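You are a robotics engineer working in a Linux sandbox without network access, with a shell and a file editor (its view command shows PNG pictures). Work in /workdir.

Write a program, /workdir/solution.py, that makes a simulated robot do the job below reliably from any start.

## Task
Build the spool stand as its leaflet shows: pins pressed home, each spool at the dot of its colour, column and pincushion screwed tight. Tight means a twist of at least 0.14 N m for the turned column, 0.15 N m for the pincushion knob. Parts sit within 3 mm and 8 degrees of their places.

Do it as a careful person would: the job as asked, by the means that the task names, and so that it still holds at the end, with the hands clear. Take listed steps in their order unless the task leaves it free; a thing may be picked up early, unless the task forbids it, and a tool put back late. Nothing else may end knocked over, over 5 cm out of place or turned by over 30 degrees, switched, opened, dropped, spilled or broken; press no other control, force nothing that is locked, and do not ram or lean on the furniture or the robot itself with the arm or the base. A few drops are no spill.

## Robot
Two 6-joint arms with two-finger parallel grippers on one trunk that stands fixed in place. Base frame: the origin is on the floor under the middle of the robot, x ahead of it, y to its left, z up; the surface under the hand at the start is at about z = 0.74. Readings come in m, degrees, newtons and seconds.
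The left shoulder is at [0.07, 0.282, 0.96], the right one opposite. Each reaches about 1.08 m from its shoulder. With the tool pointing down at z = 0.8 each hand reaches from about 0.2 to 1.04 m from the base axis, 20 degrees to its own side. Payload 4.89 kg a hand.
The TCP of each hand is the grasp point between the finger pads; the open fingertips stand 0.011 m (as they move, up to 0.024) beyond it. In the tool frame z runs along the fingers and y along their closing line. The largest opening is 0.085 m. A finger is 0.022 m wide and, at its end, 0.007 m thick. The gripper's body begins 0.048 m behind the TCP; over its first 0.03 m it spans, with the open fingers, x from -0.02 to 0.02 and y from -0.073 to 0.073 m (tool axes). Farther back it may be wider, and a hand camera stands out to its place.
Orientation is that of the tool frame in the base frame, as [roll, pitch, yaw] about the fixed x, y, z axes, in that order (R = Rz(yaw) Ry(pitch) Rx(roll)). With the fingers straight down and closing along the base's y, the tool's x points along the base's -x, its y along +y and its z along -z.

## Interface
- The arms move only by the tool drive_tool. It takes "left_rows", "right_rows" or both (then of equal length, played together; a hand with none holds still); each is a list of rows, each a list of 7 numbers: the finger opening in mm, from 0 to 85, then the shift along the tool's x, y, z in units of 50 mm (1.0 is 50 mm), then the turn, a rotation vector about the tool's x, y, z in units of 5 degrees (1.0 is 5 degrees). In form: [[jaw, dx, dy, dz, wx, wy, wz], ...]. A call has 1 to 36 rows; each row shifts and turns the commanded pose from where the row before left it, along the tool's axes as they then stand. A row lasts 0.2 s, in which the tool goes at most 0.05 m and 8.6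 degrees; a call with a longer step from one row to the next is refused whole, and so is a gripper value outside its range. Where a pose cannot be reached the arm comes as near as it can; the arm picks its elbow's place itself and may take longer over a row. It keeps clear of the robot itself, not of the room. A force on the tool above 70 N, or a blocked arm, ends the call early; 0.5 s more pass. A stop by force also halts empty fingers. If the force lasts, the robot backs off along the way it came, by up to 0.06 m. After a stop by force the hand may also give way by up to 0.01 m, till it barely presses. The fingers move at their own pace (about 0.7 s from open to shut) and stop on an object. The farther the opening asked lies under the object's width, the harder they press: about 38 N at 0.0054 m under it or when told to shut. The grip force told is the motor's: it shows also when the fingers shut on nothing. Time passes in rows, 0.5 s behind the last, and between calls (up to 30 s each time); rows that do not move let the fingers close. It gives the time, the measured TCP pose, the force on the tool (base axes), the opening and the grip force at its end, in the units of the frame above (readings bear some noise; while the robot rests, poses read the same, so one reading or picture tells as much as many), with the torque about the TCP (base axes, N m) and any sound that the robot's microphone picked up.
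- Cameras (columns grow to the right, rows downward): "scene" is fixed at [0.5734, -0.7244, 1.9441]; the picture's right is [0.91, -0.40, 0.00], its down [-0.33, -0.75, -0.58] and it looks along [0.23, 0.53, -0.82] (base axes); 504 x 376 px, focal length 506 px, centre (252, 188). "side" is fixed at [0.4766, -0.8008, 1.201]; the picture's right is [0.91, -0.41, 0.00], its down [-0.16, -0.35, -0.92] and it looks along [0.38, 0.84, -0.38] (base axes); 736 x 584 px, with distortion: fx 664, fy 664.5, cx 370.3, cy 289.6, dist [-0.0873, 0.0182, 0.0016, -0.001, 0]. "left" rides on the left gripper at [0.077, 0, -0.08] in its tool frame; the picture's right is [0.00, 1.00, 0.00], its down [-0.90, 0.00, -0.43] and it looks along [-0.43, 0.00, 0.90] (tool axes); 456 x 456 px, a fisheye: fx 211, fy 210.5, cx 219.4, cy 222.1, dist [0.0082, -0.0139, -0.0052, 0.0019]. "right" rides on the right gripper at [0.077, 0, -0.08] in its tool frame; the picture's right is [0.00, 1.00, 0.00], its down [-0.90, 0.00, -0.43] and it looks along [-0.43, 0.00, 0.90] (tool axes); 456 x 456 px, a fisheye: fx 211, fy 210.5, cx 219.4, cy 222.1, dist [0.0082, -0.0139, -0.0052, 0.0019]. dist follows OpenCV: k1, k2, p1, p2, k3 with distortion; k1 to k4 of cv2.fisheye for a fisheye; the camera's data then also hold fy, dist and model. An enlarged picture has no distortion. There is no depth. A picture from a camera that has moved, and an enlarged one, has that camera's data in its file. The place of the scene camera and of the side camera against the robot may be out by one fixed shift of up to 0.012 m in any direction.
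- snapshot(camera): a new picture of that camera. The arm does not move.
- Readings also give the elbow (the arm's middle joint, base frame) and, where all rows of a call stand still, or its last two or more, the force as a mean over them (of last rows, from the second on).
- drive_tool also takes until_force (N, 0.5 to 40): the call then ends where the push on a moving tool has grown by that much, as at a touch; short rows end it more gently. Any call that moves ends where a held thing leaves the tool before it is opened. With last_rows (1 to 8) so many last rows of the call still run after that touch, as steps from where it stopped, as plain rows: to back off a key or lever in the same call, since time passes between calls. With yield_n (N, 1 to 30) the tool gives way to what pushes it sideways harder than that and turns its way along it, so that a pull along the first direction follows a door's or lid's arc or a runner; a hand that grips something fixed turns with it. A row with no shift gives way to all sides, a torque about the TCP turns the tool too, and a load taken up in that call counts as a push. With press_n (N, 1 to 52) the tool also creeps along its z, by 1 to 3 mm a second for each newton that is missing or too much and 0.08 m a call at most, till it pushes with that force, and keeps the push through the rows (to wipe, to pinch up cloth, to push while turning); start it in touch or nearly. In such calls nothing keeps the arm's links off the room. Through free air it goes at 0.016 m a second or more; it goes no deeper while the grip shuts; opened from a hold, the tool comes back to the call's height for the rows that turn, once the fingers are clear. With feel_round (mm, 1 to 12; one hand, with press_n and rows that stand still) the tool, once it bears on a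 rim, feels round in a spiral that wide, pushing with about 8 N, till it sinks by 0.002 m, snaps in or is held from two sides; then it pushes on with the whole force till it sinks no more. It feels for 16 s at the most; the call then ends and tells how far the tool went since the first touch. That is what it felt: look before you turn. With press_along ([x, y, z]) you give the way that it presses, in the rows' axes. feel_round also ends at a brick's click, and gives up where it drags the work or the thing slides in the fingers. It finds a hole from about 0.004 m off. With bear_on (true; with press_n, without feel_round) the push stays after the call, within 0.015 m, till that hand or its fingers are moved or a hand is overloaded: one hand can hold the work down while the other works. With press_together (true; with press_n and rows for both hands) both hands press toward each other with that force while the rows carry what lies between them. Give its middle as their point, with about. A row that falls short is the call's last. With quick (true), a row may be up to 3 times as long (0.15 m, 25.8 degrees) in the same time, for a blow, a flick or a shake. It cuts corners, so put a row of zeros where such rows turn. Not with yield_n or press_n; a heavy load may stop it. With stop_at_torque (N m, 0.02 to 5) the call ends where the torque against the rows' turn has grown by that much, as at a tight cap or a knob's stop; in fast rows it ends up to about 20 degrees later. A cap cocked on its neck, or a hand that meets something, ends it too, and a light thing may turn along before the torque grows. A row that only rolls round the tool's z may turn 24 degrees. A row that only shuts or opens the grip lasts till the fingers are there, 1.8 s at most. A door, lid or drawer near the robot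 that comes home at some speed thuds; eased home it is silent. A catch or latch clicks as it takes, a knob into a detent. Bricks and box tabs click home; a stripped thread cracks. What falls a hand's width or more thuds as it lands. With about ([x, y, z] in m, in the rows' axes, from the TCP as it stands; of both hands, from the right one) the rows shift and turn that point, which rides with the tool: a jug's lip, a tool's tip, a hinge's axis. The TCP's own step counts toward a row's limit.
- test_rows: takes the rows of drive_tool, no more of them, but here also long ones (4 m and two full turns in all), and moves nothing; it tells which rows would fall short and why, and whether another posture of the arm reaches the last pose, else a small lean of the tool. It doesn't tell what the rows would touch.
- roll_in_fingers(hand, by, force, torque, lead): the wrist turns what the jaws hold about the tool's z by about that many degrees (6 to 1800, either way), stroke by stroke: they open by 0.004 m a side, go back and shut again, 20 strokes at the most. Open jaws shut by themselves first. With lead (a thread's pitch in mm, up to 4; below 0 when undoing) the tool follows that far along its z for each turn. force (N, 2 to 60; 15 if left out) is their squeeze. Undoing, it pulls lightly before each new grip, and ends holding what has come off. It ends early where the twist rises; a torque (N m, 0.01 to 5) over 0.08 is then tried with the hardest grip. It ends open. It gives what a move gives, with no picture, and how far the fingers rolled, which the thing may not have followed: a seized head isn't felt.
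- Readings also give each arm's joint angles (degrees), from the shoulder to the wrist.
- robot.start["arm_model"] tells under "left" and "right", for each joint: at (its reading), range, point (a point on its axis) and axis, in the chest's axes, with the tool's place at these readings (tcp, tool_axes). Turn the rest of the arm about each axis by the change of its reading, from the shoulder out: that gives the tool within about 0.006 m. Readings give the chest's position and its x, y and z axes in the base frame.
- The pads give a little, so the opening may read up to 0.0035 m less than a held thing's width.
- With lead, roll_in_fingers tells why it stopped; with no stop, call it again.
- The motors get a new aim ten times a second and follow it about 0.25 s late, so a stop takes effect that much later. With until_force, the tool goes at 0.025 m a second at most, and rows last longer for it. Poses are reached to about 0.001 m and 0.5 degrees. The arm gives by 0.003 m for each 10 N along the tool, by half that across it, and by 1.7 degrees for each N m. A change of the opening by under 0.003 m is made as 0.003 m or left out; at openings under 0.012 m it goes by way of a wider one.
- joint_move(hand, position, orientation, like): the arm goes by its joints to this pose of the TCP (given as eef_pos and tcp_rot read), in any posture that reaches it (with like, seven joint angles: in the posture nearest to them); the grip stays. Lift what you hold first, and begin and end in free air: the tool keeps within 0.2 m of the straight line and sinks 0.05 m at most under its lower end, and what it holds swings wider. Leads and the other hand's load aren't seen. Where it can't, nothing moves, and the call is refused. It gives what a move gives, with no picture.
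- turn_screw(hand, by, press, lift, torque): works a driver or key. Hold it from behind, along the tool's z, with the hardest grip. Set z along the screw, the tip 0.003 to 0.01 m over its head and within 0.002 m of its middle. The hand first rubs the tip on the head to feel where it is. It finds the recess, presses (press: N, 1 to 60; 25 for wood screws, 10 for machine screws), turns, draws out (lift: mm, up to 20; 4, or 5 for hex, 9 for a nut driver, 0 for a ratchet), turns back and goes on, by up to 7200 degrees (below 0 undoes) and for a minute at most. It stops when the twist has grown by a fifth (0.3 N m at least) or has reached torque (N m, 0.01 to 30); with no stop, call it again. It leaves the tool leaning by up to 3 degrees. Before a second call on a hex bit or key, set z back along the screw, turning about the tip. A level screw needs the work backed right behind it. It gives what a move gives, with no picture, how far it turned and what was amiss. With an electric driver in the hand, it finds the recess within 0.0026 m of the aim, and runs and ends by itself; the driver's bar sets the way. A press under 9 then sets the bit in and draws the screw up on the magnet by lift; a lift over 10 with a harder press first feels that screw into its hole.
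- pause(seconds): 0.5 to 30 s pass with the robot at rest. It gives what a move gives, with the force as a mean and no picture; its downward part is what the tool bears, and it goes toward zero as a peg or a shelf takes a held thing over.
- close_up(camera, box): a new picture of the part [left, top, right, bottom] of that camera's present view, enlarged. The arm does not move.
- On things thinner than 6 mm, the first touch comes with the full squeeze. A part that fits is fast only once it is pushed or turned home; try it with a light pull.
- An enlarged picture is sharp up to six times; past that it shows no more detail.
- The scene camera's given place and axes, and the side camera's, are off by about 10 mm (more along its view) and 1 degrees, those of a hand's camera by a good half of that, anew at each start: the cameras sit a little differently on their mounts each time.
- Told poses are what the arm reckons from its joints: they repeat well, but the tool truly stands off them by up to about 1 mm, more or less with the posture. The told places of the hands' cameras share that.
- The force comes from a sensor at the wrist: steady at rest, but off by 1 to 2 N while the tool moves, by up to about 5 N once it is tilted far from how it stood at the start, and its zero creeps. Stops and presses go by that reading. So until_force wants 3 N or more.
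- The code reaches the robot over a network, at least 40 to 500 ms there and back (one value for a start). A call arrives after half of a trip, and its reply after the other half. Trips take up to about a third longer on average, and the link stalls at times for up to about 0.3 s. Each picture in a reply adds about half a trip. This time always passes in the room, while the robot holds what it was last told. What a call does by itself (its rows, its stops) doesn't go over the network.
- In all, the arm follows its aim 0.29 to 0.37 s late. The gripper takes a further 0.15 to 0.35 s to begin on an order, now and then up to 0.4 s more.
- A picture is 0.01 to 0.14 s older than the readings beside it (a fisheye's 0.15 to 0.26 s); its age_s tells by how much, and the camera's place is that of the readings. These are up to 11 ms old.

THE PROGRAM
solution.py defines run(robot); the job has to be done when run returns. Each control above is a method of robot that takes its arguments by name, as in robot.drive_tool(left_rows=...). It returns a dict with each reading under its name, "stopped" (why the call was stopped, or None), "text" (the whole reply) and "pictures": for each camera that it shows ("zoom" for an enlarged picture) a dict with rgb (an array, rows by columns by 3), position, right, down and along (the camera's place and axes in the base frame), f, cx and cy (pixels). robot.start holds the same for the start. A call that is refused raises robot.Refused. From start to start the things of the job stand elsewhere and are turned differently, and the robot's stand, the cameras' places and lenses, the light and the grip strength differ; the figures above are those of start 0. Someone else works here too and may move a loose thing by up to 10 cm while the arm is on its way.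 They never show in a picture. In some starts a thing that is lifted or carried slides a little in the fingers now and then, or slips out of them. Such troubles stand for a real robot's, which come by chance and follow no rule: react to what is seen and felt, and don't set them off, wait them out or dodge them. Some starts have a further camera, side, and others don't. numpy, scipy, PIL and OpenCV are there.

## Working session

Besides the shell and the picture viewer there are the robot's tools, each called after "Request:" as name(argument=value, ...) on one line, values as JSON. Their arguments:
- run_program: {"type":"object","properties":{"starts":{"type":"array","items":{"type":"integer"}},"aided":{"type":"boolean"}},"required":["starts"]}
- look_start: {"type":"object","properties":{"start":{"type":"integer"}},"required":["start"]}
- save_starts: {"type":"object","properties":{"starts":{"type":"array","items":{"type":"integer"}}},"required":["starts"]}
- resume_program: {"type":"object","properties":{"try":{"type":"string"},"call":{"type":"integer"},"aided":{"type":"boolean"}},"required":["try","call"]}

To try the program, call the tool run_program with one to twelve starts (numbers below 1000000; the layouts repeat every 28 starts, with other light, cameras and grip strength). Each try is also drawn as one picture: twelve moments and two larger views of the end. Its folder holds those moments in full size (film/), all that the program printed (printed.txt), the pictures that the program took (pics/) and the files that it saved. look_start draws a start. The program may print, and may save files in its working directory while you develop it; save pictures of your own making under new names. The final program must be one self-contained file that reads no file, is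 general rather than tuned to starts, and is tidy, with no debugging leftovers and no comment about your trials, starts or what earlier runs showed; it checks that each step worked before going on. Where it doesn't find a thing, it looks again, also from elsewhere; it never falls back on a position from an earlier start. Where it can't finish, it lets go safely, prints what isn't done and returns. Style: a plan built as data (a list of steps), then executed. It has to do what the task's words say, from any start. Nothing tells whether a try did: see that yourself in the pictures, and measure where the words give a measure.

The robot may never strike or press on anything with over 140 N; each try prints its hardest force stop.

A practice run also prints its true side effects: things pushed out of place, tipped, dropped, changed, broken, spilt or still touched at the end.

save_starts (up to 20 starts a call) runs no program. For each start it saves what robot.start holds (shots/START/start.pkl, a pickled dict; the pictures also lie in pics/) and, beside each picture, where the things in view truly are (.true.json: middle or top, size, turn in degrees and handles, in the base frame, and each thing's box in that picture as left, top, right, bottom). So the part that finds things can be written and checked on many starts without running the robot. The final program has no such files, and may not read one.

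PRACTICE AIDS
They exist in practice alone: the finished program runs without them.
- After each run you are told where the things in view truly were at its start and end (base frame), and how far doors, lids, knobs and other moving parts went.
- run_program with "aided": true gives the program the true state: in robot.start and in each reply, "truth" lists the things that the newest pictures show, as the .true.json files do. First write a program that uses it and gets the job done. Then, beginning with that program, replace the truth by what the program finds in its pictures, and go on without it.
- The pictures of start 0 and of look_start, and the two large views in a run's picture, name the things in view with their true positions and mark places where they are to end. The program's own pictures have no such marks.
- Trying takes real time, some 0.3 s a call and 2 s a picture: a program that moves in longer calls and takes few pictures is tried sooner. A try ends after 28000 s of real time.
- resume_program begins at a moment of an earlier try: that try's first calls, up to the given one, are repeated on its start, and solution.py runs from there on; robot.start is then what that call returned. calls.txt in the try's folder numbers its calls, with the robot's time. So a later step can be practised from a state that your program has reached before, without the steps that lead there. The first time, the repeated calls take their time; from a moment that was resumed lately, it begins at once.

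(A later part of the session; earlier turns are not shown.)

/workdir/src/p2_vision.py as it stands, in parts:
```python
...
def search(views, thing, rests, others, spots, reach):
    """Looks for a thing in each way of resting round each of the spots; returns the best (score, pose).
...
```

```bash
cd /workdir && sed -n 290,543p src/p5_job.py; cat src/devlog.py
```

```text
            return
        for thing in blockers:
            self.relocate(thing, resting_places(bench, thing, lane))
        move = plan_move(bench, base, [Step("base", "slide", None, frame(base.pose[:3, :3], spot))])
        if move is None:
            raise Trouble("no grasp draws the base nearer")
        hand = move.hand
        self.take(move)
        try:
            hand.go(shift(*(spot - base.pose[:3, 3])[:2]) @ hand.aim, step=8 * MM)
        finally:
            if hand.load:
                self.release(hand, level(base.pose, TABLE), None)
        self.sight(hand, base)
        if np.linalg.norm(base.pose[:3, 3] - spot) > 10 * MM:
            raise Trouble("the base did not come along")

    def relocate(self, thing, steps):
        """Brings a thing to the first of the steps that can be reached, and returns how it went there."""
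        move = plan_move(self.bench, thing, steps)
        if move is None:
            raise Trouble(f"the {thing.name} cannot be taken and set down")
        hand, step = move.hand, move.step
        begun = step.joint in FAST_JOINTS and not thing.loose
        if not hand.load:
            self.take(move)
        if not begun:
            self.enter(move)
        try:
            if step.joint == "screw":
                self.screw(move)
            elif begun:
                self.press(hand)
        finally:
            if hand.load:
                height = max(0.0, self.left_to_go(move)) if step.joint == "screw" else 0.0
                self.release(hand, raised(self.bench.seat_of(step), height), self.bench.things.get(step.host))
        return move

    def sight(self, hand, thing):
        """Measures a loose thing that lies under a hand."""
        view, before = hand.look(thing.middle, 1.15 * thing.shape.extent + 15 * MM), thing.pose
        score, pose = settle(view, view.covered([]), thing, before, 14 * MM, self.bench.others(thing))
        if score < LIKELY:
            thing.lose()
            raise Trouble(f"the {thing.name} is not where it was")
        thing.put(pose)
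        if distance(pose, before) > 15 * MM:
            raise Trouble(f"the {thing.name} lies otherwise than it seemed to")

    def sight_load(self, hand):
        """Measures how a thing sits in the fingers: as it did before, or slid down and swung between the pads."""
        thing, closing = hand.load, hand.pose[:3, 1]
        across = unit(np.cross(closing, UP))
        pivot = frame(np.column_stack([across, closing, np.cross(across, closing)]), carry(hand.pose, hand.grasp.pinch))
        view = hand.look(thing.middle, 1.1 * thing.shape.extent + 10 * MM)
        angles = np.arange(-24, 25) * 0.5 * DEG
        offsets = grid(np.arange(-8, 9) * 0.5, np.arange(-2, 3) * 0.6, np.arange(-20, 9) * 0.5) * MM
        odds = np.maximum(log_chances(angles, offsets, 0.8 * DEG, np.array([1, 1, 0.5]) * MM),
                          log_chances(angles, offsets, 6 * DEG, np.array([1.5, 1, 5]) * MM) - 4)
        motion = likeliest(view, bodies_of(thing.shape.solids, thing.pose), bulk_of(self.bench.others(thing)),
                           [pivot @ turn(y=angle) @ inverse(pivot) for angle in angles], offsets @ pivot[:3, :3].T, odds)
        thing.put(motion @ thing.pose, hand)
        self.bench.fit(view, thing, IN_FINGERS, 1 * MM, pivot=pivot)

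    def sight_host(self, hand, host):
        """Measures what carries a part or is to take it, which may have been pushed a little."""
        if not self.bench.follow(hand.look(host.middle, 1.15 * host.shape.extent + 10 * MM), host):
            raise Trouble(f"the {host.name} is not where it was")

    def take(self, move):
        hand, thing, grasp = move.hand, move.thing, move.grasp
        thing.put(move.pose, thing.host)
        hand.opening = grasp.opening
        self.bench.fly(hand, raised(thing.pose @ grasp.tool, HOVER))
        if thing.host:
            self.sight_host(hand, thing.host)
        else:
            self.sight(hand, thing)
        goal = thing.pose @ grasp.tool
        if distance(raised(goal, HOVER), hand.aim) > 1.5 * MM:
            hand.go(raised(goal, HOVER - 10 * MM))
        hand.tare()
        if hand.line(goal, step=5 * MM, until_force=5) and distance(hand.pose, goal) > 2.5 * MM:
            hand.go(raised(hand.aim, 30 * MM))
            raise Trouble(f"the fingers touched something beside the {thing.name}")
        hand.set_opening(0.0)
        if not max(grasp.width - 4.5 * MM, 0.6 * grasp.width) < hand.gap < grasp.width + 3.5 * MM:
            hand.set_opening(grasp.opening)
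            thing.lose()
            raise Trouble(f"the fingers missed the {thing.name}")
        hand.load, hand.grasp = thing, grasp
        thing.put(thing.pose, hand)
        thing.seat = shift(y=-carry(thing.seat @ grasp.tool, grasp.pinch)[1]) @ thing.seat

    def tool_for(self, move, height):
        """The tool's pose that holds the thing this high above its seat."""
        return raised(self.bench.seat_of(move.step) @ inverse(move.thing.seat), height)

    def left_to_go(self, move):
        return move.thing.pose[2, 3] - self.bench.seat_of(move.step)[2, 3]

    def enter(self, move):
        """Carries the thing over its seat and puts it in; where it stays on a rim, all is measured anew."""
        hand, thing, step = move.hand, move.thing, move.step
        hand.go(raised(hand.aim, 30 * MM), step=15 * MM)
        self.bench.fly(hand, self.tool_for(move, step.lead_in + 35 * MM))
        for next_hover in (55 * MM, 25 * MM, 45 * MM, 35 * MM):
            self.sight_load(hand)
            if step.host:
                self.sight_host(hand, self.bench.things[step.host])
            if self.lower(move) and (step.joint != "press" or self.press(hand)):
                return
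            early = self.left_to_go(move) - step.lead_in
            if self.caught(hand):
                return
            if 0.7 * MM < early < 10 * MM:
                sight = thing.pose[:3, 3] - (hand.pose @ hand.mount)[:3, 3]
                thing.put(shift(*sight * early / -sight[2]) @ thing.pose, hand)
            hand.go(raised(hand.aim, step.lead_in + next_hover - self.left_to_go(move)), step=8 * MM)
        raise Trouble(f"the {thing.name} does not go in")

    def lower(self, move):
        """Lowers the thing as far as it goes under a light push; returns whether it has found its way."""
        hand, step = move.hand, move.step
        hand.go(self.tool_for(move, step.lead_in + 20 * MM), step=15 * MM)
        hand.tare()
        hand.line(self.tool_for(move, -6 * MM), step=3 * MM, until_force=4)
        if self.left_to_go(move) > step.lead_in + 10 * MM:
            return False
        if step.host is None or self.left_to_go(move) < 2 * MM:
            return True
        for radius in (0, 1, 2, 3):
            if radius:
                hand.stir(radius * MM)
            hand.press(7, rest=min(6 + math.ceil(self.left_to_go(move) / (3 * MM)), 30))
            if self.left_to_go(move) < step.entry:
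                return True
        return False

    @staticmethod
    def caught(hand):
        """Tries with a light pull whether the thing is fast in its host after all."""
        hand.ease()
        down = hand.aim
        hand.go(raised(down, 5 * MM), rest=5, free=False)
        if hand.force[2] > -1.3:
            return False
        hand.go(down, free=False)
        return True

    @staticmethod
    def press(hand):
        """Pushes the thing down; returns whether it was heard to go home."""
        for force in (16, 21):
            hand.press(force)
            if "snap" in hand.heard or "click" in hand.heard:
                return True
        return False

    def screw(self, move):
        """Turns the thing clockwise, stroke by stroke and bearing down, and at last in small steps till it is tight."""
        hand = move.hand
        snug, turned, twists = False, 0.0, [0.0, 0.0]
        hand.press(10)
        while sorted(twists)[-2] < move.step.twist and sum(twist >= TIGHT for twist in twists) < 7:
            if turned > 12 * 2 * math.pi:
                raise Trouble(f"the {move.thing.name} does not get tight")
            if hand.roll < -115 * DEG:
                self.regrip(move)
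            angles = np.arange(1, 3) * 1.5 * DEG if snug else np.arange(8 * DEG, hand.roll + 160 * DEG, 8 * DEG)
            axis = shift(*self.bench.seat_of(move.step)[:3, 3])
            poses = [hand.aim] * 2 + [axis @ turn(z=-angle) @ inverse(axis) @ hand.aim for angle in angles]
            turned += max(angles[-1], 30 * DEG)
            if snug:
                hand.press(8, poses, rest=4)
                twists.append(hand.torque[2])
                snug = max(twists[-2:]) > 0.06 or max(twists) >= TIGHT
            else:
                snug = bool(hand.press(10, poses, rest=0, stop_at_torque=0.08))
                twists = [0.0, 0.07]

    def regrip(self, move):
        """Lets go of a thing on its thread, rolls the wrist back and takes hold again."""
        hand, thing, tool = move.hand, move.thing, move.grasp.tool
        hand.ease()
        height = self.left_to_go(move)
        hand.set_opening(move.grasp.opening)
        self.sight_host(hand, self.bench.things[move.step.host])
        pose = shift(*self.bench.seat_of(move.step)[:3, 3] + height * UP)
        pose = pose @ turn(z=heading(hand.pose[:, 0]) - heading(tool[:, 0]))
        back = 160 * DEG - hand.roll
        hand.drive([pose @ turn(z=angle) @ tool for angle in np.linspace(0, back, math.ceil(back / (22 * DEG)) + 1)])
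        hand.tare()
        hand.set_opening(0.0)
        thing.put(pose @ turn(z=back), hand)

    def release(self, hand, pose, host):
        thing = hand.load
        hand.ease()
        thing.put(pose, host)
        hand.load = None
        hand.set_opening(opening_for(thing.shape))
        hand.go(raised(hand.aim, HOVER), step=15 * MM)

    def check(self, hand, step):
        """Looks, if need be twice, whether the part sits on its seat."""
        bench = self.bench
        thing, host = bench.things[step.part], bench.things[step.host]
        for rise in (0, 30 * MM):
            if rise:
                hand.go(raised(hand.aim, rise))
            self.sight_host(hand, host)
            seat = bench.seat_of(step)
            thing.put(seat, host)
            seen = bench.fit(hand.look(thing.middle, 1.1 * thing.shape.extent + 10 * MM), thing, ON_SEAT, 4 * MM)
            turned = abs(wrapped(heading(thing.pose[:, 0]) - heading(seat[:, 0]))) * thing.shape.keyed
            if seen and distance(thing.pose, seat) < 3 * MM and turned < 3.5 * DEG:
                thing.put(level(thing.pose, seat[2, 3]) if thing.shape.keyed else seat, host)
                thing.fast = step.joint in FAST_JOINTS
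                return
        if not seen:
            thing.lose()
        raise Trouble(f"the {thing.name} is not on its seat")

    def attempt(self, step, fresh):
        for _ in range(ATTEMPTS):
            try:
                if not fresh:
                    self.prepare()
                self.perform(step)
                return True
            except Trouble as trouble:
                print(f"{step.part}: {trouble}")
                fresh = False
        return False

    def withdraw(self):
        for action in [self.empty_hands] + [lambda hand=hand: self.bench.park(hand) for hand in self.bench.hands]:
            try:
                action()
            except Trouble as trouble:
                print(trouble)


def run(robot):
    builder = Builder(robot)
    for number, step in enumerate(PLAN):
        if not builder.attempt(step, fresh=number > 0):
            print("Not done:", ", ".join(rest.part for rest in PLAN[number:]))
            break
    else:
        print("The spool stand is built.")
    builder.withdraw()


# ---------------------------------------------------------------- development logging (not in the final program)
import time as _time, traceback as _tb, pickle as _pickle
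np.set_printoptions(precision=1, suppress=True, linewidth=250)
_log = open("log.txt", "w", buffering=1)
_state = dict(call=0, t=0.0, truth=[], pic=0, builder=None)
def L(*a): print(f"[{_state['call']} {_state['t']:.0f}s]", *a, file=_log)
class _Robot:
    def __init__(s, r): s.r, s.start, s.Refused = r, r.start, r.Refused
    def __getattr__(s, name):
        def call(**k):
            _state['call'] += 1
            r = getattr(s.r, name)(**k)
            _state['t'] = r.get('t', _state['t'])
            if r.get('truth'): _state['truth'] = r['truth']
            if name == 'drive_tool':
                h = 'left' if 'left_rows' in k else 'right'; rows = k[h + '_rows']
                o = {a: (round(b, 2) if isinstance(b, float) else b) for a, b in k.items() if not a.endswith('rows') and a != 'press_along'}
                extra = {a: b for a, b in r.items() if a not in s.start and a not in ('truth',) and 'allow' not in a and 'mean force' not in a}
                if o or r['stopped'] or extra or len(rows) <= 6:
                    L(f"    {h[0]} n{len(rows)}", o or '', np.array(r[h + '_eef_pos']) * 1000, 'roll', r[h + '_joint angles'][6], 'F', np.array(r.get(h + '_mean force', r[h + '_ft_force'])), 'Tz', r[h + '_ft_torque'][2], 'gap', round(r[h + '_finger_gap'] * 1000, 1), 'gf', r[h + '_grip_force'], (r['stopped'] or '')[:130], extra or '')
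            return r
        return call
def _overlay(view, thing, pose, name, others=()):
    k = 2 if view.size.max() < 700 else 1
    im = cv2.resize(view.rgb.astype(np.uint8)[:, :, ::-1], None, fx=k, fy=k, interpolation=cv2.INTER_CUBIC)
    p, _ = view.outline(bodies_of(thing.shape.solids, pose), [*view.fingers, *bulk_of(others)])
    for q in view.project(p):
        x, y = np.round((q + .5) * k - .5).astype(int)
        if 0 <= y < im.shape[0] and 0 <= x < im.shape[1]: im[y:y + k, x:x + k] = (255, 255, 0)
    cv2.imwrite(f"v{_state['call']:04d}_{name}_{thing.name.replace(' ', '')}.jpg", im, [cv2.IMWRITE_JPEG_QUALITY, 88])
def _truth(thing, pose=None):
    pose = thing.pose if pose is None else pose
    key = dict(knob='pincushion', pin='spool pin', bobbin='full bobbin').get(thing.name.split()[0], thing.name.split()[0] + (' quilt' if 'spool' in thing.name else ''))
    c = [((np.array(t['centre']) - carry(pose, [0, 0, thing.shape.height / 2])) * 1000, t) for t in _state['truth'] if key in t['name']]
    if not c: return ''
    d, t = min(c, key=lambda e: np.linalg.norm(e[0]))
    return f"truth-est {d}" + (f" yaw {t['yaw']} est {heading(pose[:, 0]) / DEG:.1f}" if thing.shape.keyed else '') + (f" tilt {t['tilt']}" if t['tilt'] else '')
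def _wrap(owner, name, before=None, after=None):
    f = getattr(owner, name); static = isinstance(vars(owner)[name], staticmethod)
    def g(*a, **k):
        memo = before(*a, **k) if before else None
        r = f(*a, **k)
        if after: after(r, memo, *a, **k)
        return r
    setattr(owner, name, staticmethod(g) if static else g)
_refine = refine
def refine(*a, **k):
    r = _refine(*a, **k); _state['share'] = r[1]
    return r
def _moved(thing, old):
    ref = thing.host.pose if isinstance(thing.host, Hand) else np.eye(4)
    d = ref[:3, :3].T @ (thing.middle - carry(old, thing.shape.middle)) * 1000
    w = ref[:3, :3].T @ old[:3, :3] @ rotation_between(old, thing.pose) / DEG
    return f"moved {d} turned {w} at {thing.middle * 1000}"
def _after_fit(r, old, bench, view, thing, *a, **k):
    held = isinstance(thing.host, Hand)
    L(f"  fit {thing.name}{' in hand' * held} share {_state['share']:.2f}", _moved(thing, _state['held'] if held else old), _truth(thing))
    _overlay(view, thing, thing.pose, 'fit', bench.others(thing))
_wrap(Bench, 'fit', lambda b, v, t, *a, **k: t.pose, _after_fit)
_wrap(Builder, 'sight_load', lambda b, h: _state.update(held=h.load.pose))
_settle = settle
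def settle(view, covered, thing, pose, reach, others):
    score, new = _settle(view, covered, thing, pose, reach, others)
    if view.size.max() < 700:
        L(f"  settle {thing.name} score {score:.2f} moved {(new - pose)[:3, 3] * 1000} at {carry(new, thing.shape.middle) * 1000}", _truth(thing, new))
        _overlay(view, thing, new, 'set')
    return score, new
_wrap(Bench, 'recognise', None, lambda r, m, b, views, t, anew: L(f"  recognise {t.name} {r[0]:.2f}", '' if r[1] is None else f"{carry(r[1], t.shape.middle) * 1000} tipped {tipped(r[1])} {_truth(t, r[1])}"))
_wrap(Hand, 'panorama', None, lambda v, m, h: cv2.imwrite(f"v{_state['call']:04d}_pano.jpg", v.rgb.astype(np.uint8)[::-1, ::-1, ::-1]))
_wrap(Bench, 'calibrate', None, lambda r, m, b, h: L('calibrated', h.name, h.lens_error[:3, 3] * 1000, rotation_between(np.eye(4), h.lens_error) / DEG * 10, round(h.height_error * 1000, 2), b.things['base'].pose[:3, 3] * 1000))
_HAND = ('height_error', 'lens_error', 'table_colour', 'force_zero', 'torque_zero', 'aim', 'pose', 'opening', 'gap', 'roll', 'mount', 'parked', 'force', 'torque', 'heard', 'arrivals')
def _dump(b, fresh, prefix='s', ahead=0):
    st = dict(step=_state.get('step', 0), fresh=fresh, things={n: (t.host and t.host.name, t.seat, t.fast, t.upset) for n, t in b.bench.things.items()},
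              hands={h.name: dict({k: getattr(h, k) for k in _HAND}, load=h.load and h.load.name, grasp=h.grasp and dict(vars(h.grasp)),
                                  fisheye=dict(f=h.fisheye['f'], cx=h.fisheye['cx'], cy=h.fisheye['cy'], rgb=range(456))) for h in b.bench.hands})
    _pickle.dump(dict(st, looker=_state.get('looker')), open(f"{prefix}{_state['call'] + ahead:04d}.pkl", 'wb'))
_wrap(Hand, 'look', lambda h, *a: (_state.update(looker=h.name), _dump(_state['builder'], True, 'p', 1)))
_wrap(Hand, 'panorama', lambda h: (_state.update(looker=h.name), _dump(_state['builder'], True, 'p', 6)))
def _restore(robot, st):
    b = Builder.__new__(Builder); bench = b.bench = Bench.__new__(Bench); bench.hands = []
    bench.things = {name: Thing(name, shape) for name, shape in THINGS.items()}
    bench.detours = itertools.cycle(25 * MM * circle(7)[[4, 1, 5, 2, 6, 3, 0]])
    for name, side in (('left', 1), ('right', -1)):
        h = Hand.__new__(Hand); vars(h).update(st['hands'][name], robot=robot, name=name, side=side)
        h.load, h.grasp = h.load and bench.things[h.load], h.grasp and Grasp(**h.grasp); bench.hands.append(h)
    hosts = dict(bench.things, left=bench.hands[0], right=bench.hands[1])
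    for n, (host, seat, fast, *upset) in st['things'].items():
        t = bench.things[n]; t.host, t.seat, t.fast, t.upset = host and hosts[host], seat, fast, any(upset)
    b.calibrated = set(bench.hands)
    return b
_wrap(Builder, 'attempt', lambda b, step, fresh: _state.update(builder=b, step=[s is step for s in PLAN].index(True)))
_wrap(Builder, 'perform', lambda b, s: (L('STEP', s.part), _dump(b, True)))
_wrap(Builder, 'prepare', lambda b: (L('PREPARE'), _dump(b, False)))
_wrap(Builder, 'take', lambda b, m: L(' take', m.thing.name, m.hand.name, 'slant', m.grasp.slant, 'for', m.step.joint, b.bench.seat_of(m.step)[:3, 3] * 1000))
_wrap(Builder, 'release', lambda b, h, pose, host: L(' release', h.load.name, 'at', pose[:3, 3] * 1000))
_wrap(Builder, 'caught', None, lambda r, m, h: L('   caught', r, h.force))
def _left(r, m, b, mv):
    if _state.get('left') != _state['call']: L('      left', round(r * 1000, 1))
    _state['left'] = _state['call']
_wrap(Builder, 'left_to_go', None, _left)
_init = Trouble.__init__
def _trouble(s, *a): L('TROUBLE', *a); _init(s, *a)
Trouble.__init__ = _trouble
_DROPS = {}
_drive = Hand.drive
def _drive_dropping(hand, poses, *a, **k):
    poses = list(poses)
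    if hand.load and hand.load.name in _DROPS and len(poses) > 6 and not a and not k:
        n = int(len(poses) * _DROPS.pop(hand.load.name)); L('INJECTED DROP', hand.load.name)
        _drive(hand, poses[:n], rest=0); hand.opening = hand.gap + 15 * MM; _drive(hand, poses[n:n + 1], rest=3); hand.opening = 0.0
        return _drive(hand, [], rest=1)
    return _drive(hand, poses, *a, **k)
Hand.drive = _drive_dropping
_run, _RESUME, _INJECT = run, None, 0
def run(robot):
    t = _time.time()
    if _INJECT:
        rng = np.random.default_rng(int(abs(robot.start['left_eef_pos'][1]) * 1e4))
        pool = [s.part for s in PLAN[1:]]
        for name in rng.choice(pool, _INJECT, replace=False): _DROPS[str(name)] = rng.uniform(0.15, 0.9)
        L('will drop', _DROPS)
    try:
        if _RESUME:
            st = _pickle.loads(__import__('base64').b64decode(_RESUME[1])); _state['call'] = _RESUME[0]
            b = _restore(_Robot(robot), st)
            for k, step in list(enumerate(PLAN))[st['step']:_RESUME[2]]:
                if not b.attempt(step, fresh=st['fresh'] or k > st['step']): print('Not done', step.part); break
            b.withdraw()
        else: _run(_Robot(robot))
    except Exception: L(_tb.format_exc()); print(_tb.format_exc()[-700:])
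    L('END real', round(_time.time() - t), 'cpu', round(_time.process_time()))
```

```bash
cd /workdir && export OMP_NUM_THREADS=1 && cat t_mock.py && cat t_dry.py && (timeout 500 python t_mock.py 0 > tmp/mock0.txt 2>&1 & timeout 500 python t_dry.py 1 5 9 14 23 > tmp/dry.txt 2>&1; wait; tail -5 tmp/mock0.txt; cat tmp/dry.txt)
```

```text
"""Runs the whole dev build against a kinematic mock with blank pictures."""
import os, sys, types, time, pickle, math, numpy as np
import t_dry, truthlib
from scipy.spatial.transform import Rotation
os.makedirs('tmp/mock',exist_ok=True)
src=open('solution.py').read(); here=os.getcwd()
def make(s, fails=0):
    fb=t_dry.fake_bench(s); st=truthlib.start(s%28)
    os.chdir('tmp/mock'); S=types.ModuleType('M'); sys.modules['M']=S; exec(compile(src,here+'/solution.py','exec'),S.__dict__)
    class R:
        class Refused(Exception): pass
        start=st; t=0.0; longest=0; turned=0; fails=0
        def __init__(r):
            r.pose={n:S.frame(Rotation.from_euler('xyz',st[n+'_tcp_rot'],degrees=True).as_matrix(),st[n+'_eef_pos']) for n in('left','right')}
            r.gap={'left':.085,'right':.085}; r.fails=fails
        def reply(r,**k):
            d=dict(t=r.t,stopped=None)
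            for n,side in(('left',1),('right',-1)):
                P=r.pose[n]; d[n+'_eef_pos']=list(P[:3,3]); d[n+'_tcp_rot']=list(Rotation.from_matrix(P[:3,:3]).as_euler('xyz',degrees=True))
                d[n+'_ft_force']=[0,0,0]; d[n+'_ft_torque']=[0,0,k.get('tz',0)]; d[n+'_finger_gap']=r.gap[n]; d[n+'_grip_force']=0
                d[n+'_joint angles']=[0]*6+[side*S.posture(side,P)[5]/S.DEG]
            return dict(d,**k)
        def drive_tool(r,**k):
            n='left' if 'left_rows' in k else 'right'; rows=np.array(k[n+'_rows']); side=1 if n=='left' else -1
            assert 1<=len(rows)<=36; mv=S._state.get('move'); out={}
            for row in rows:
                assert np.linalg.norm(row[1:4])<=1.0001, row
                assert np.linalg.norm(row[4:])*5<=(24 if np.abs(row[1:6]).max()<1e-3 else 8.6), row
                r.pose[n]=r.pose[n]@S.shift(*row[1:4]*.05)@S.turn(*row[4:]*5*S.DEG); r.t+=.2
                if S.joints_for(side,r.pose[n],0) is None: print('   out of reach',n,r.pose[n][:3,3],S.posture(side,r.pose[n])/S.DEG)
            r.t+=1; r.gap[n]=rows[-1,0]/1000 or mv.grasp.width
            if k.get('until_force')==4:
                stop={'press':.005,'screw':.005}.get(mv.step.joint,0)
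                if r.fails and mv.step.host: r.fails-=1; stop=mv.step.lead_in+.002
                r.pose[n]=S.raised(r.pose[n],.006+stop); out['stopped']='force'; r.turned=0
            if 'stop_at_torque' in k:
                r.turned+=1
                if r.turned>3: out['stopped']='torque'; r.tz=.08
            if 7.5<k.get('press_n',0)<8.5: r.tz+=.04; out['tz']=r.tz
            if k.get('press_n',0)>15: out['heard']='snap'
            return r.reply(**out)
        def close_up(r,camera,box):
            assert box[2]>box[0] and box[3]>box[1], box
            return dict(pictures=dict(zoom=dict(rgb=np.full((456,456,3),128,np.uint8),f=600.,cx=228,cy=228)))
    S._wrap(S.Builder,'take',lambda b,m:S._state.update(move=m)); S._wrap(S.Builder,'enter',lambda b,m:S._state.update(move=m))
    fit=S.Bench.fit; S.Bench.fit=lambda *a,**k:(fit(*a,**k),True)[1]
    settle=S.settle; S.settle=lambda v,c,t,p,*a:(settle(v,c,t,p,*a),(1.0,p))[1]
    def recognise(b,views,thing,anew): return 1.0,(thing.pose if thing.pose is not None else fb.bench.things[thing.name].pose)
    def rec(b,views,thing,anew):
        sc,p=recognise(b,views,thing,anew); return (sc,p) if p is not None else (0.0,None)
    S.Bench.recognise=rec
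    S.View.median=lambda *a:np.array([170.,160,135])
    def calibrate(b,h):
        for tool in b.calibration_poses(h): b.fly(h,tool)
    S.Bench.calibrate=calibrate
    r=R(); t=time.time(); S.run(r); print(s,'sim',round(r.t),'real',round(time.time()-t),flush=True); os.chdir(here)
for a in sys.argv[1:]: make(int(a.split(':')[0]),int((a+':0').split(':')[1]))
from t_col import *
col=pickle.load(open('tmp/col.pkl','rb')); HEAD=[178,101,185,66,-112,-92,188,26,105,-136,6,168,-120,-150,-108,62]
def fake_bench(s):
    st=truthlib.start(s%28); robot=types.SimpleNamespace(start=st); b=S.Builder(robot); bench=b.bench; cnt={}
    for n,sh,P in true_things(s):
        if n in('pin','bobbin'): cnt[n]=cnt.get(n,0)+1; n=f'{n} {cnt[n]}'
        if n in S.SPOOLS: n+=' spool'
        if n=='column':
            if s%28 in col: P=col[s%28]
            else: c=S.carry(P,sh.middle); P=S.shift(c[0],c[1],.74)@S.turn(z=HEAD[s%28]*DEG)@sh.rests[1][0]
        if 'pin ' not in n: bench.things[n].put(P)
    if s%28 in leaf: bench.things['leaflet'].put(leaf[s%28])
    return b
try: leaf=pickle.load(open('tmp/leaf.pkl','rb'))
except: leaf={}
def dry(s):
    b=fake_bench(s); bench=b.bench; log=[]
    for h in bench.hands:
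        def travel(goal,cloud,h=h):
            boxes=S.gripper_boxes(h.opening)
            if h.load:
                p=S.carry(h.load.seat,h.load.shape.cloud); boxes=np.concatenate([boxes,[[p.min(0),p.max(0)]]])
            S.route(h.side,h.aim,goal,boxes,cloud,bool(h.load)); h.aim=h.pose=goal
        h.travel=travel
    def relocate(thing,steps):
        m=S.plan_move(bench,thing,steps)
        if m is None: raise S.Trouble('no move '+thing.name)
        h=m.hand; h.opening=m.grasp.opening; thing.put(m.pose)
        bench.fly(h,S.raised(m.pose@m.grasp.tool,S.HOVER)); h.aim=h.pose=m.pose@m.grasp.tool; thing.put(m.pose,h); h.load=thing
        t0=math.degrees(math.acos(min(1,-h.pose[2,2])))*np.sign(h.pose[2,0]+1e-9)
        h.aim=h.pose=S.raised(h.pose,.03)
        bench.fly(h,b.tool_for(m,m.step.lead_in+.035)); h.aim=h.pose=b.tool_for(m,0)
        t1=math.degrees(math.acos(min(1,-h.pose[2,2])))*np.sign(h.pose[2,0]+1e-9)
        thing.put(thing.pose,bench.things.get(m.step.host)); h.load=None; h.aim=h.pose=S.raised(h.pose,S.HOVER)
        log.append(f"{thing.name[:3]}{h.name[0].upper()}"+(f"{t0:.0f}/{t1:.0f}" if abs(t0)+abs(t1)>1 else '')+('' if m.step.host else f"->({thing.middle[0]:.2f},{thing.middle[1]:.2f}{'' if thing.pose[2,2]>.9 else ' lying'})"))
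        return m
    b.relocate=relocate; b.check=lambda hand,step:None
    def take(m): m.hand.load=m.thing; m.hand.aim=m.hand.pose=m.pose@m.grasp.tool; m.thing.put(m.pose,m.hand); log.append(f'slide{m.hand.name[0].upper()}{math.degrees(math.acos(min(1,-m.hand.pose[2,2]))):.0f}({m.step.seat[0,3]:.2f},{m.step.seat[1,3]:.2f})')
    def go(h):
        def f(goal,**k): h.aim=h.pose=goal
        return f
    b.take=take; b.sight=lambda *a:None
    for h in bench.hands: h.go=go(h); h.ease=lambda:None; h.set_opening=lambda o:None; h.force=np.zeros(3)
    t=time.time()
    try:
        for h in bench.hands:
            for tool in bench.calibration_poses(h): bench.fly(h,tool)
        for step in S.PLAN: b.perform(step)
    except S.Trouble as e: log.append('TROUBLE '+str(e))
    print(s,f'{time.time()-t:.0f}s',' '.join(log),flush=True)
if __name__=='__main__':
    for s in [int(a) for a in sys.argv[1:]] or range(28): dry(s)
   out of reach left [0.6 0.2 0.9] [ -7.2  57.1  99.6 -60.   -1.2   0.7]
   out of reach left [0.6 0.2 0.9] [ -7.2  57.1  99.6 -60.   -1.2   0.7]
The spool stand is built.
0 sim 925 real 53
1 23s slideR0(0.73,-0.03) colL-50/45->(0.64,0.12) colL pinL-15/-15 pinL-15/-15 pinL-15/-15 pinL pinL-15/-15 redR-15/-15 yelR-15/-15 greR-15/-15 bluR-15/-15 pinR decL knoR bobR-15/-15 bobR15/15 thiR-15/-15
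5 18s colR30/-60->(0.61,-0.12) colR pinL-15/-15 pinL-15/-15 pinL pinL-15/-15 pinL-15/-15 redL-15/-15 yelL-15/-15 greR bluR pinR-15/-15 decL-30/-30 knoR bobR-15/-15 bobR thiR-15/-15
9 24s slideR0(0.70,0.06) colL-45/45->(0.61,0.21) colL pinL-15/-15 pinL-15/-15 pinL-15/-15 pinL-15/-15 pinL-15/-15 redR-15/-15->(0.61,0.21) redL-15/-15 yelL-15/-15 greR-15/-15 bluR-15/-15 pinR-15/-15 decL knoL bobR-15/-15 bobR-15/-15 thiR
14 20s slideR0(0.72,0.03) colL-45/45->(0.61,0.15) colL pinL-15/-15 pinL-15/-15 pinL-15/-15 pinL-15/-15 pinL-15/-15 redR-15/-15 yelR-15/-15 greR-15/-15 bluR-15/-15 pinR decL knoL bobR-30/-30 bobR thiR-15/-15
23 29s yelR->(0.61,0.15) slideR15(0.73,0.01) colL38/30->(0.64,0.24 lying) colL-45/45->(0.61,-0.12) colL pinL-15/-15 pinL-15/-15 pinL pinL-15/-15 pinL-15/-15 redR-15/-15 yelR-15/-15 greR bluR pinR-30/-30 decL-45/-45->(0.61,0.18) decL knoR bobR15/15 bobR thiR-15/-15
```

```bash
cd /workdir && cat lg && ls runs | tail -14 && for d in runs/012_start*; do echo "== $d"; grep -c "press_n': 4" $d/log.txt; grep -E "caught|TROUBLE" $d/log.txt | cut -c1-120 | head -8; done
```

```text
#!/bin/bash
# lg RUN [from] [to] : compact log
sed -E "s/ +\{'left_mean force.*'right_mean force': \[[^]]*\]\}//; s/stopped in row ([0-9]+) \((left|right) hand\):/STOP\1/; s/the force on the tool changed by as much.*/force/; s/the torque grew.*/torque/; s/ gf [0-9.]+//; s/'//g; s/  +/ /g" runs/$1/log.txt | awk -F'[][ ]' -v a=${2:-0} -v b=${3:-99999} '$2>=a && $2<=b' | cut -c1-${W:-230}
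011_start210
011_start211
012_start300
012_start301
012_start302
012_start303
012_start304
012_start305
012_start306
012_start307
012_start308
012_start309
012_start310
012_start311
== runs/012_start300
1
== runs/012_start301
0
[531 1396s] TROUBLE the bobbin 2 is not where it was
[551 1431s] TROUBLE the bobbin 2 is not where it was
[570 1464s] TROUBLE the bobbin 2 is not where it was
[605 1522s] TROUBLE the bobbin 2 is not where it was
[640 1576s] TROUBLE the bobbin 2 is not where it was
[659 1610s] TROUBLE the bobbin 2 is not where it was
[694 1667s] TROUBLE the bobbin 2 is not where it was
== runs/012_start302
1
[305 785s] TROUBLE the fingers missed the yellow spool
[524 1338s] TROUBLE the bobbin 1 is not where it was
[544 1370s] TROUBLE the bobbin 1 is not where it was
[563 1401s] TROUBLE the bobbin 1 is not where it was
[582 1431s] TROUBLE the bobbin 1 is not where it was
[601 1462s] TROUBLE the bobbin 1 is not where it was
[620 1492s] TROUBLE the bobbin 1 is not where it was
[639 1522s] TROUBLE the bobbin 1 is not where it was
== runs/012_start303
1
[97 255s] TROUBLE the fingers missed the yellow spool
[154 396s] TROUBLE the column lies otherwise than it seemed to
[174 428s] TROUBLE the column lies otherwise than it seemed to
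[574 1320s] TROUBLE the bobbin 1 is not where it was
[594 1350s] TROUBLE the bobbin 1 is not where it was
[613 1377s] TROUBLE the bobbin 1 is not where it was
[632 1403s] TROUBLE the bobbin 1 is not where it was
[651 1428s] TROUBLE the bobbin 1 is not where it was
== runs/012_start304
1
== runs/012_start305
1
[75 232s] TROUBLE the column lies otherwise than it seemed to
[93 265s] TROUBLE the column lies otherwise than it seemed to
[379 926s] TROUBLE the fingers touched something beside the deck
== runs/012_start306
0
[485 1280s] TROUBLE the bobbin 2 is not where it was
[505 1316s] TROUBLE the bobbin 2 is not where it was
[524 1348s] TROUBLE the bobbin 2 is not where it was
[543 1382s] TROUBLE the bobbin 2 is not where it was
[562 1415s] TROUBLE the bobbin 2 is not where it was
[581 1447s] TROUBLE the bobbin 2 is not where it was
[600 1479s] TROUBLE the bobbin 2 is not where it was
== runs/012_start307
0
[71 223s] TROUBLE the column is not where it was
== runs/012_start308
0
[480 1134s] TROUBLE the bobbin 1 is not where it was
== runs/012_start309
0
[70 215s] TROUBLE the column lies otherwise than it seemed to
[87 232s] TROUBLE the column cannot be taken and set down
[103 254s] TROUBLE the column cannot be taken and set down
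[119 277s] TROUBLE the column cannot be taken and set down
[135 297s] TROUBLE the column cannot be taken and set down
[151 315s] TROUBLE the column cannot be taken and set down
[167 334s] TROUBLE the column cannot be taken and set down
== runs/012_start310
0
== runs/012_start311
1
[309 816s] TROUBLE the yellow spool is nowhere to be seen
[359 897s] TROUBLE the yellow spool is nowhere to be seen
[407 978s] TROUBLE the yellow spool is nowhere to be seen
[455 1059s] TROUBLE the yellow spool is nowhere to be seen
[503 1136s] TROUBLE the yellow spool is nowhere to be seen
[551 1219s] TROUBLE the yellow spool is nowhere to be seen
[599 1296s] TROUBLE the yellow spool is nowhere to be seen
```

```bash
cd /workdir && for d in runs/012_start*; do echo "== $d"; python - "$d" <<'E'
import sys,re
d=sys.argv[1]; step=None; tz=[]
for l in open(d+'/log.txt'):
    m=re.search(r'STEP (.*)',l)
    if m:
        if tz: print('  ',step,tz)
        step=m[1]; tz=[]
    m=re.search(r"n8 \{'press_n'.*Tz (\S+)",l)
    if m and step in('column','knob'): tz.append(float(m[1]))
E
done
```

```text
== runs/012_start300
   column [0.03, 0.04, 0.14, 0.16, 0.19, 0.21, 0.23, 0.24]
   knob [0.01, 0.07, 0.09, 0.11, 0.14, 0.15, 0.17, 0.11, 0.13, 0.17]
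== runs/012_start301
   column [0.01, 0.01, 0.11, 0.12, 0.19, 0.2]
   knob [-0.02, 0.06, 0.09, 0.11, 0.14, 0.18, 0.17]
== runs/012_start302
   column [0.03, 0.0, 0.15, 0.17, 0.17, 0.19, 0.01, 0.16, 0.22, 0.22, 0.26, 0.31]
   knob [0.01, 0.09, 0.11, 0.13, 0.17, 0.19, 0.24]
== runs/012_start303
   column [0.01, 0.01, 0.18, 0.19, 0.21, 0.2, 0.25]
   knob [-0.03, 0.1, 0.13, 0.14, 0.21, 0.23]
== runs/012_start304
   column [0.01, 0.0, 0.12, 0.14, 0.2, 0.18, 0.21]
   knob [0.02, 0.09, 0.1, 0.13, 0.15, 0.18, 0.18, 0.26, 0.35]
== runs/012_start305
   column [0.01, 0.01, 0.19, 0.21, 0.22, 0.24]
   knob [0.03, 0.05, 0.07, 0.09, 0.11, 0.16, 0.21, 0.2]
== runs/012_start306
   column [-0.01, 0.0, 0.19, 0.19, 0.23, 0.23, 0.24, 0.43]
   knob [0.01, 0.06, 0.08, 0.13, 0.14, 0.17, 0.25]
== runs/012_start307
   column [0.03, 0.19, 0.24, 0.25]
   knob [0.04, 0.07, 0.07, 0.07, 0.11, 0.15, 0.16, 0.16, 0.19, 0.22]
== runs/012_start308
   column [0.0, 0.0, 0.2, 0.22]
   knob [0.0, 0.05, 0.06, 0.07, 0.13, 0.14, 0.16]
== runs/012_start309
== runs/012_start310
   column [-0.01, -0.03, 0.14, 0.18, 0.17, 0.2, 0.21, 0.21]
   knob [-0.01, 0.07, 0.12, 0.11, 0.16, 0.19]
== runs/012_start311
   column [0.02, 0.0, 0.12, 0.13, 0.17, 0.17, 0.23, 0.19]
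```

```bash
cd /workdir && grep -n "STEP knob" runs/012_start308/log.txt runs/012_start310/log.txt; W=190 ./lg 012_start308 425 478
```

```text
runs/012_start308/log.txt:355:[388 895s] STEP knob
runs/012_start310/log.txt:343:[347 908s] STEP knob
[425 988s] fit deck share 0.78 moved [-0.2 -0.6 -0. ] turned [0. 0. 0.] at [699.9 58. 891.9] truth-est [0.1 1. 0.1] yaw 4.0 est -86.3
[427 994s] l n3 [699.4 57.8 937.2] roll 159.8 F [ 0.3 -0.3 0.1] Tz -0.03 gap 62.3 
[428 996s] l n1 [700.3 58.6 937.4] roll 159.7 F [1.1 1.1 0.1] Tz -0.04 gap 48.1 
[429 1007s] l n36 {press_n: 10.14, stop_at_torque: 0.08} [700.2 58.5 936.6] roll -112.2 F [-1.1 3.6 9.1] Tz 0.01 gap 48.1 
[430 1009s] l n5 {press_n: 10.14, stop_at_torque: 0.08} [700.2 58.4 936.5] roll -152.2 F [-0.9 3.9 9.8] Tz 0.01 gap 48.1 
[431 1010s] l n3 [700.2 58.4 936.5] roll -152.2 F [0.6 3.5 2.5] Tz -0.01 gap 48.1 
[432 1011s] l n3 [700.2 58.3 936.5] roll -152.2 F [0.7 3.4 2.5] Tz 0.0 gap 48.1 
[433 1012s] l n3 [700.2 58.3 936.5] roll -152.2 F [1. 3.2 0.6] Tz -0.02 gap 48.1 
[433 1012s] left 3.3
[434 1014s] l n1 [700.2 57.2 937.2] roll -152.2 F [ 1. 1.6 -0.3] Tz -0.03 gap 61.6 
[435 1014s] fit deck share 0.83 moved [ 0.3 -0.4 -0.1] turned [ 0. 0. -0.1] at [700.2 57.7 891.8] truth-est [-0.2 0.3 0.2] yaw 4.0 est -86.4
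[437 1020s] l n3 [700.2 57.4 936.3] roll 160.0 F [ 0.8 -0.2 -0.3] Tz -0.03 gap 61.6 
[438 1022s] l n1 [700.8 57.9 936.5] roll 160.0 F [ 1.3 1.8 -0.4] Tz -0.03 gap 48.1 
[439 1033s] l n36 {press_n: 9.67, stop_at_torque: 0.08} [700.8 57.9 935.7] roll -111.8 F [-1.1 4.1 10.2] Tz 0.0 gap 48.1 
[440 1035s] l n5 {press_n: 9.67, stop_at_torque: 0.08} [701. 57.5 935.6] roll -151.8 F [0.3 3.9 9.5] Tz 0.0 gap 48.1 
[441 1036s] l n3 [700.7 57.5 935.7] roll -151.8 F [1.9 3.2 2.1] Tz -0.03 gap 48.1 
[442 1037s] l n3 [700.5 57.4 935.8] roll -151.8 F [2.1 2.8 1. ] Tz -0.02 gap 48.1 
[442 1037s] left 2.6
[443 1039s] l n1 [700.4 57. 935.2] roll -152.2 F [ 0.9 1. -0. ] Tz -0.03 gap 62.3 
[444 1039s] fit deck share 0.84 moved [-0.3 -0.6 -0.1] turned [0. 0. 0.] at [699.9 57. 891.7] truth-est [0.1 1. 0.3] yaw 4.0 est -86.3
[446 1045s] l n3 [699.5 56.7 934.5] roll 159.8 F [ 0.8 -0.4 -0.5] Tz -0.02 gap 62.3 
[447 1047s] l n1 [700.3 57.5 934.8] roll 159.8 F [ 1.4 1.6 -0.1] Tz -0.05 gap 47.7 
[448 1056s] l n36 {press_n: 9.47, stop_at_torque: 0.08} [700.3 57.2 933.6] roll -112.4 F [-2.6 4.6 10.3] Tz 0.01 gap 47.7 
[449 1058s] l n5 {press_n: 9.47, stop_at_torque: 0.08} [700.3 57.2 933.5] roll -152.3 F [-1.4 3.9 9.7] Tz 0.0 gap 47.7 
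[450 1059s] l n3 [700.2 57.2 933.5] roll -152.4 F [0.3 2.7 2.2] Tz -0.03 gap 47.7 
[451 1061s] l n3 [700.2 57.1 933.5] roll -152.4 F [0.7 2.4 0.2] Tz -0.03 gap 47.7 
[451 1061s] left 1.3
[452 1062s] l n1 [700. 56.2 934.6] roll -152.3 F [ 1. 0.4 -0.4] Tz -0.02 gap 62.3 
[453 1062s] fit deck share 0.80 moved [ 0.1 -0.3 0. ] turned [0. 0. 0.] at [700. 56.7 891.7] truth-est [-0. 0.3 0.3] yaw 4.0 est -86.3
[455 1068s] l n3 [700. 56.4 934.3] roll 159.8 F [-0. 0.1 -1. ] Tz -0.03 gap 62.3 
[456 1070s] l n1 [700.4 56.8 934.8] roll 159.8 F [ 1.1 1.8 -0.3] Tz -0.05 gap 47.7 
[457 1083s] l n36 {press_n: 9.03, stop_at_torque: 0.08} [700.4 56.9 933.8] roll -111.8 F [1.9 2.8 9. ] Tz 0.01 gap 47.7 
[458 1084s] l n5 {press_n: 9.03, stop_at_torque: 0.08} [700.6 56.6 933.6] roll -151.7 F [2.2 2.9 7.3] Tz 0.01 gap 47.7 
[459 1086s] l n3 [700.4 56.7 933.6] roll -151.8 F [3.4 1.8 2. ] Tz -0.02 gap 47.7 
[460 1087s] l n3 [700.6 56.5 933.7] roll -151.8 F [1.5 2.4 0.3] Tz 0.0 gap 47.7 
[460 1087s] left 0.2
[461 1088s] l n1 [699.4 56. 933.7] roll -151.8 F [ 1.3 0.8 -0.1] Tz -0.03 gap 61.9 
[462 1088s] fit deck share 0.83 moved [-0.2 -0.6 0.1] turned [0. 0. 0.2] at [699.8 56.1 891.8] truth-est [0.2 0.9 0.2] yaw 4.0 est -86.1
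[464 1095s] l n3 [699.4 56. 933.4] roll 159.9 F [ 0.4 -0.1 -0.4] Tz -0.03 gap 61.9 
[465 1097s] l n1 [700. 56.5 933.5] roll 159.9 F [ 1.5 1.3 -0.2] Tz -0.04 gap 47.1 
[466 1103s] l n36 {press_n: 9.62, stop_at_torque: 0.08} [699.9 56.6 932.8] roll 24.4 F [ 0.5 -0.1 0.2] Tz -0.1 gap 47.1 STOP20 torque
[467 1105s] l n8 {press_n: 7.62} [700. 56.6 932.8] roll 21.6 F [-1. 1. 7.9] Tz 0.05 gap 47.1 
[468 1107s] l n8 {press_n: 7.62} [700. 56.6 932.7] roll 18.7 F [-0.9 1.1 7.7] Tz 0.06 gap 47.1 
[469 1110s] l n8 {press_n: 7.62} [700. 56.6 932.7] roll 15.5 F [-1. 1.3 7.7] Tz 0.07 gap 47.1 
[470 1112s] l n8 {press_n: 7.62} [699.9 56.5 932.7] roll 12.6 F [-1.3 1.4 7.5] Tz 0.13 gap 47.1 
[471 1114s] l n8 {press_n: 7.62} [699.9 56.5 932.6] roll 9.8 F [-0.5 0.8 7.7] Tz 0.14 gap 47.1 
[472 1117s] l n8 {press_n: 7.62} [699.9 56.6 932.6] roll 6.5 F [-1.1 1.6 7.9] Tz 0.16 gap 47.1 
[472 1117s] left -0.7
[472 1117s] release knob at [699.8 56.1 904.7]
[473 1118s] l n3 [699.9 56.6 932.6] roll 6.5 F [-0. 0.8 0.8] Tz 0.0 gap 47.1 
[474 1119s] l n1 [699.9 56.5 932.7] roll 6.6 F [-0.3 0. 0.1] Tz -0.03 gap 61.9 
[476 1121s] fit deck share 0.86 moved [ 0.1 -0.4 0. ] turned [ 0. 0. -3.8] at [699.9 55.7 891.8] truth-est [0.1 0.3 0.2] yaw 0.0 est -89.9
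[477 1121s] fit knob share 0.92 moved [0. 0.7 0.4] turned [-0.1 -0.1 -0. ] at [699.9 56.4 923.9] truth-est [0.1 0.6 0.1]
[477 1121s] STEP bobbin 1
[477 1121s] take bobbin 1 right slant 0 for rest [737.1 77.3 886.7]
```

```bash
cd /workdir && grep -l -E "slipped|left the tool" runs/*/log.txt runs/*/printed.txt 2>/dev/null; grep -h -E "slipped|left the tool" runs/*/log.txt | cut -c1-260; ls runs | wc -l; ls runs | head -60 | tr '\n' ' '
```

```text
runs/010_start20/log.txt
runs/011_start204/log.txt
runs/011_start208/log.txt
runs/010_start20/printed.txt
runs/011_start204/printed.txt
runs/011_start208/printed.txt
[558 1196s]     l n12  [666.8 179.3 883.4] roll 42.9 F [ 0.2 -0.1 -1.4] Tz 0.0 gap 0.0 gf 34.4 stopped in row 12 (left hand): the held thing left the tool; the commanded pose is now the measured one {'left_mean force': [0.63, -0.04, -1.87], 'right_mean force':
[558 1196s] TROUBLE the left hand did not arrive: stopped in row 12 (left hand): the held thing left the tool; the commanded pose is now the measured one
[276 584s]     r n15  [731.2 -34.2 955. ] roll -14.1 F [ 0.4  0.2 -0.5] Tz -0.01 gap 0.0 gf 24.1 stopped in row 7 (right hand): the held thing left the tool; the commanded pose is now the measured one {'heard': 'thud', 'stopped in row 7 (right hand)': 'the hel
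[276 584s] TROUBLE the yellow spool slipped out of the fingers
[532 1024s]     l n13  [642.   30.1 950.7] roll 0.4 F [-0.1 -0.7  0.6] Tz -0.01 gap 6.8 gf 1.7 stopped in row 7 (left hand): the held thing left the tool; the commanded pose is now the measured one {'stopped in row 7 (left hand)': 'the held thing left the tool
[532 1024s] TROUBLE the knob slipped out of the fingers
47
001_start0 004_start0 005_start7 006_start20 007_start20 007_start48 007_start76 008_start1 009_start100 009_start101 009_start102 009_start103 009_start104 009_start105 009_start106 009_start107 009_start108 009_start109 009_start110 009_start111 010_start20 010_start4 010_start8 011_start200 011_start201 011_start202 011_start203 011_start204 011_start205 011_start206 011_start207 011_start208 011_start209 011_start210 011_start211 012_start300 012_start301 012_start302 012_start303 012_start304 012_start305 012_start306 012_start307 012_start308 012_start309 012_start310 012_start311 
```

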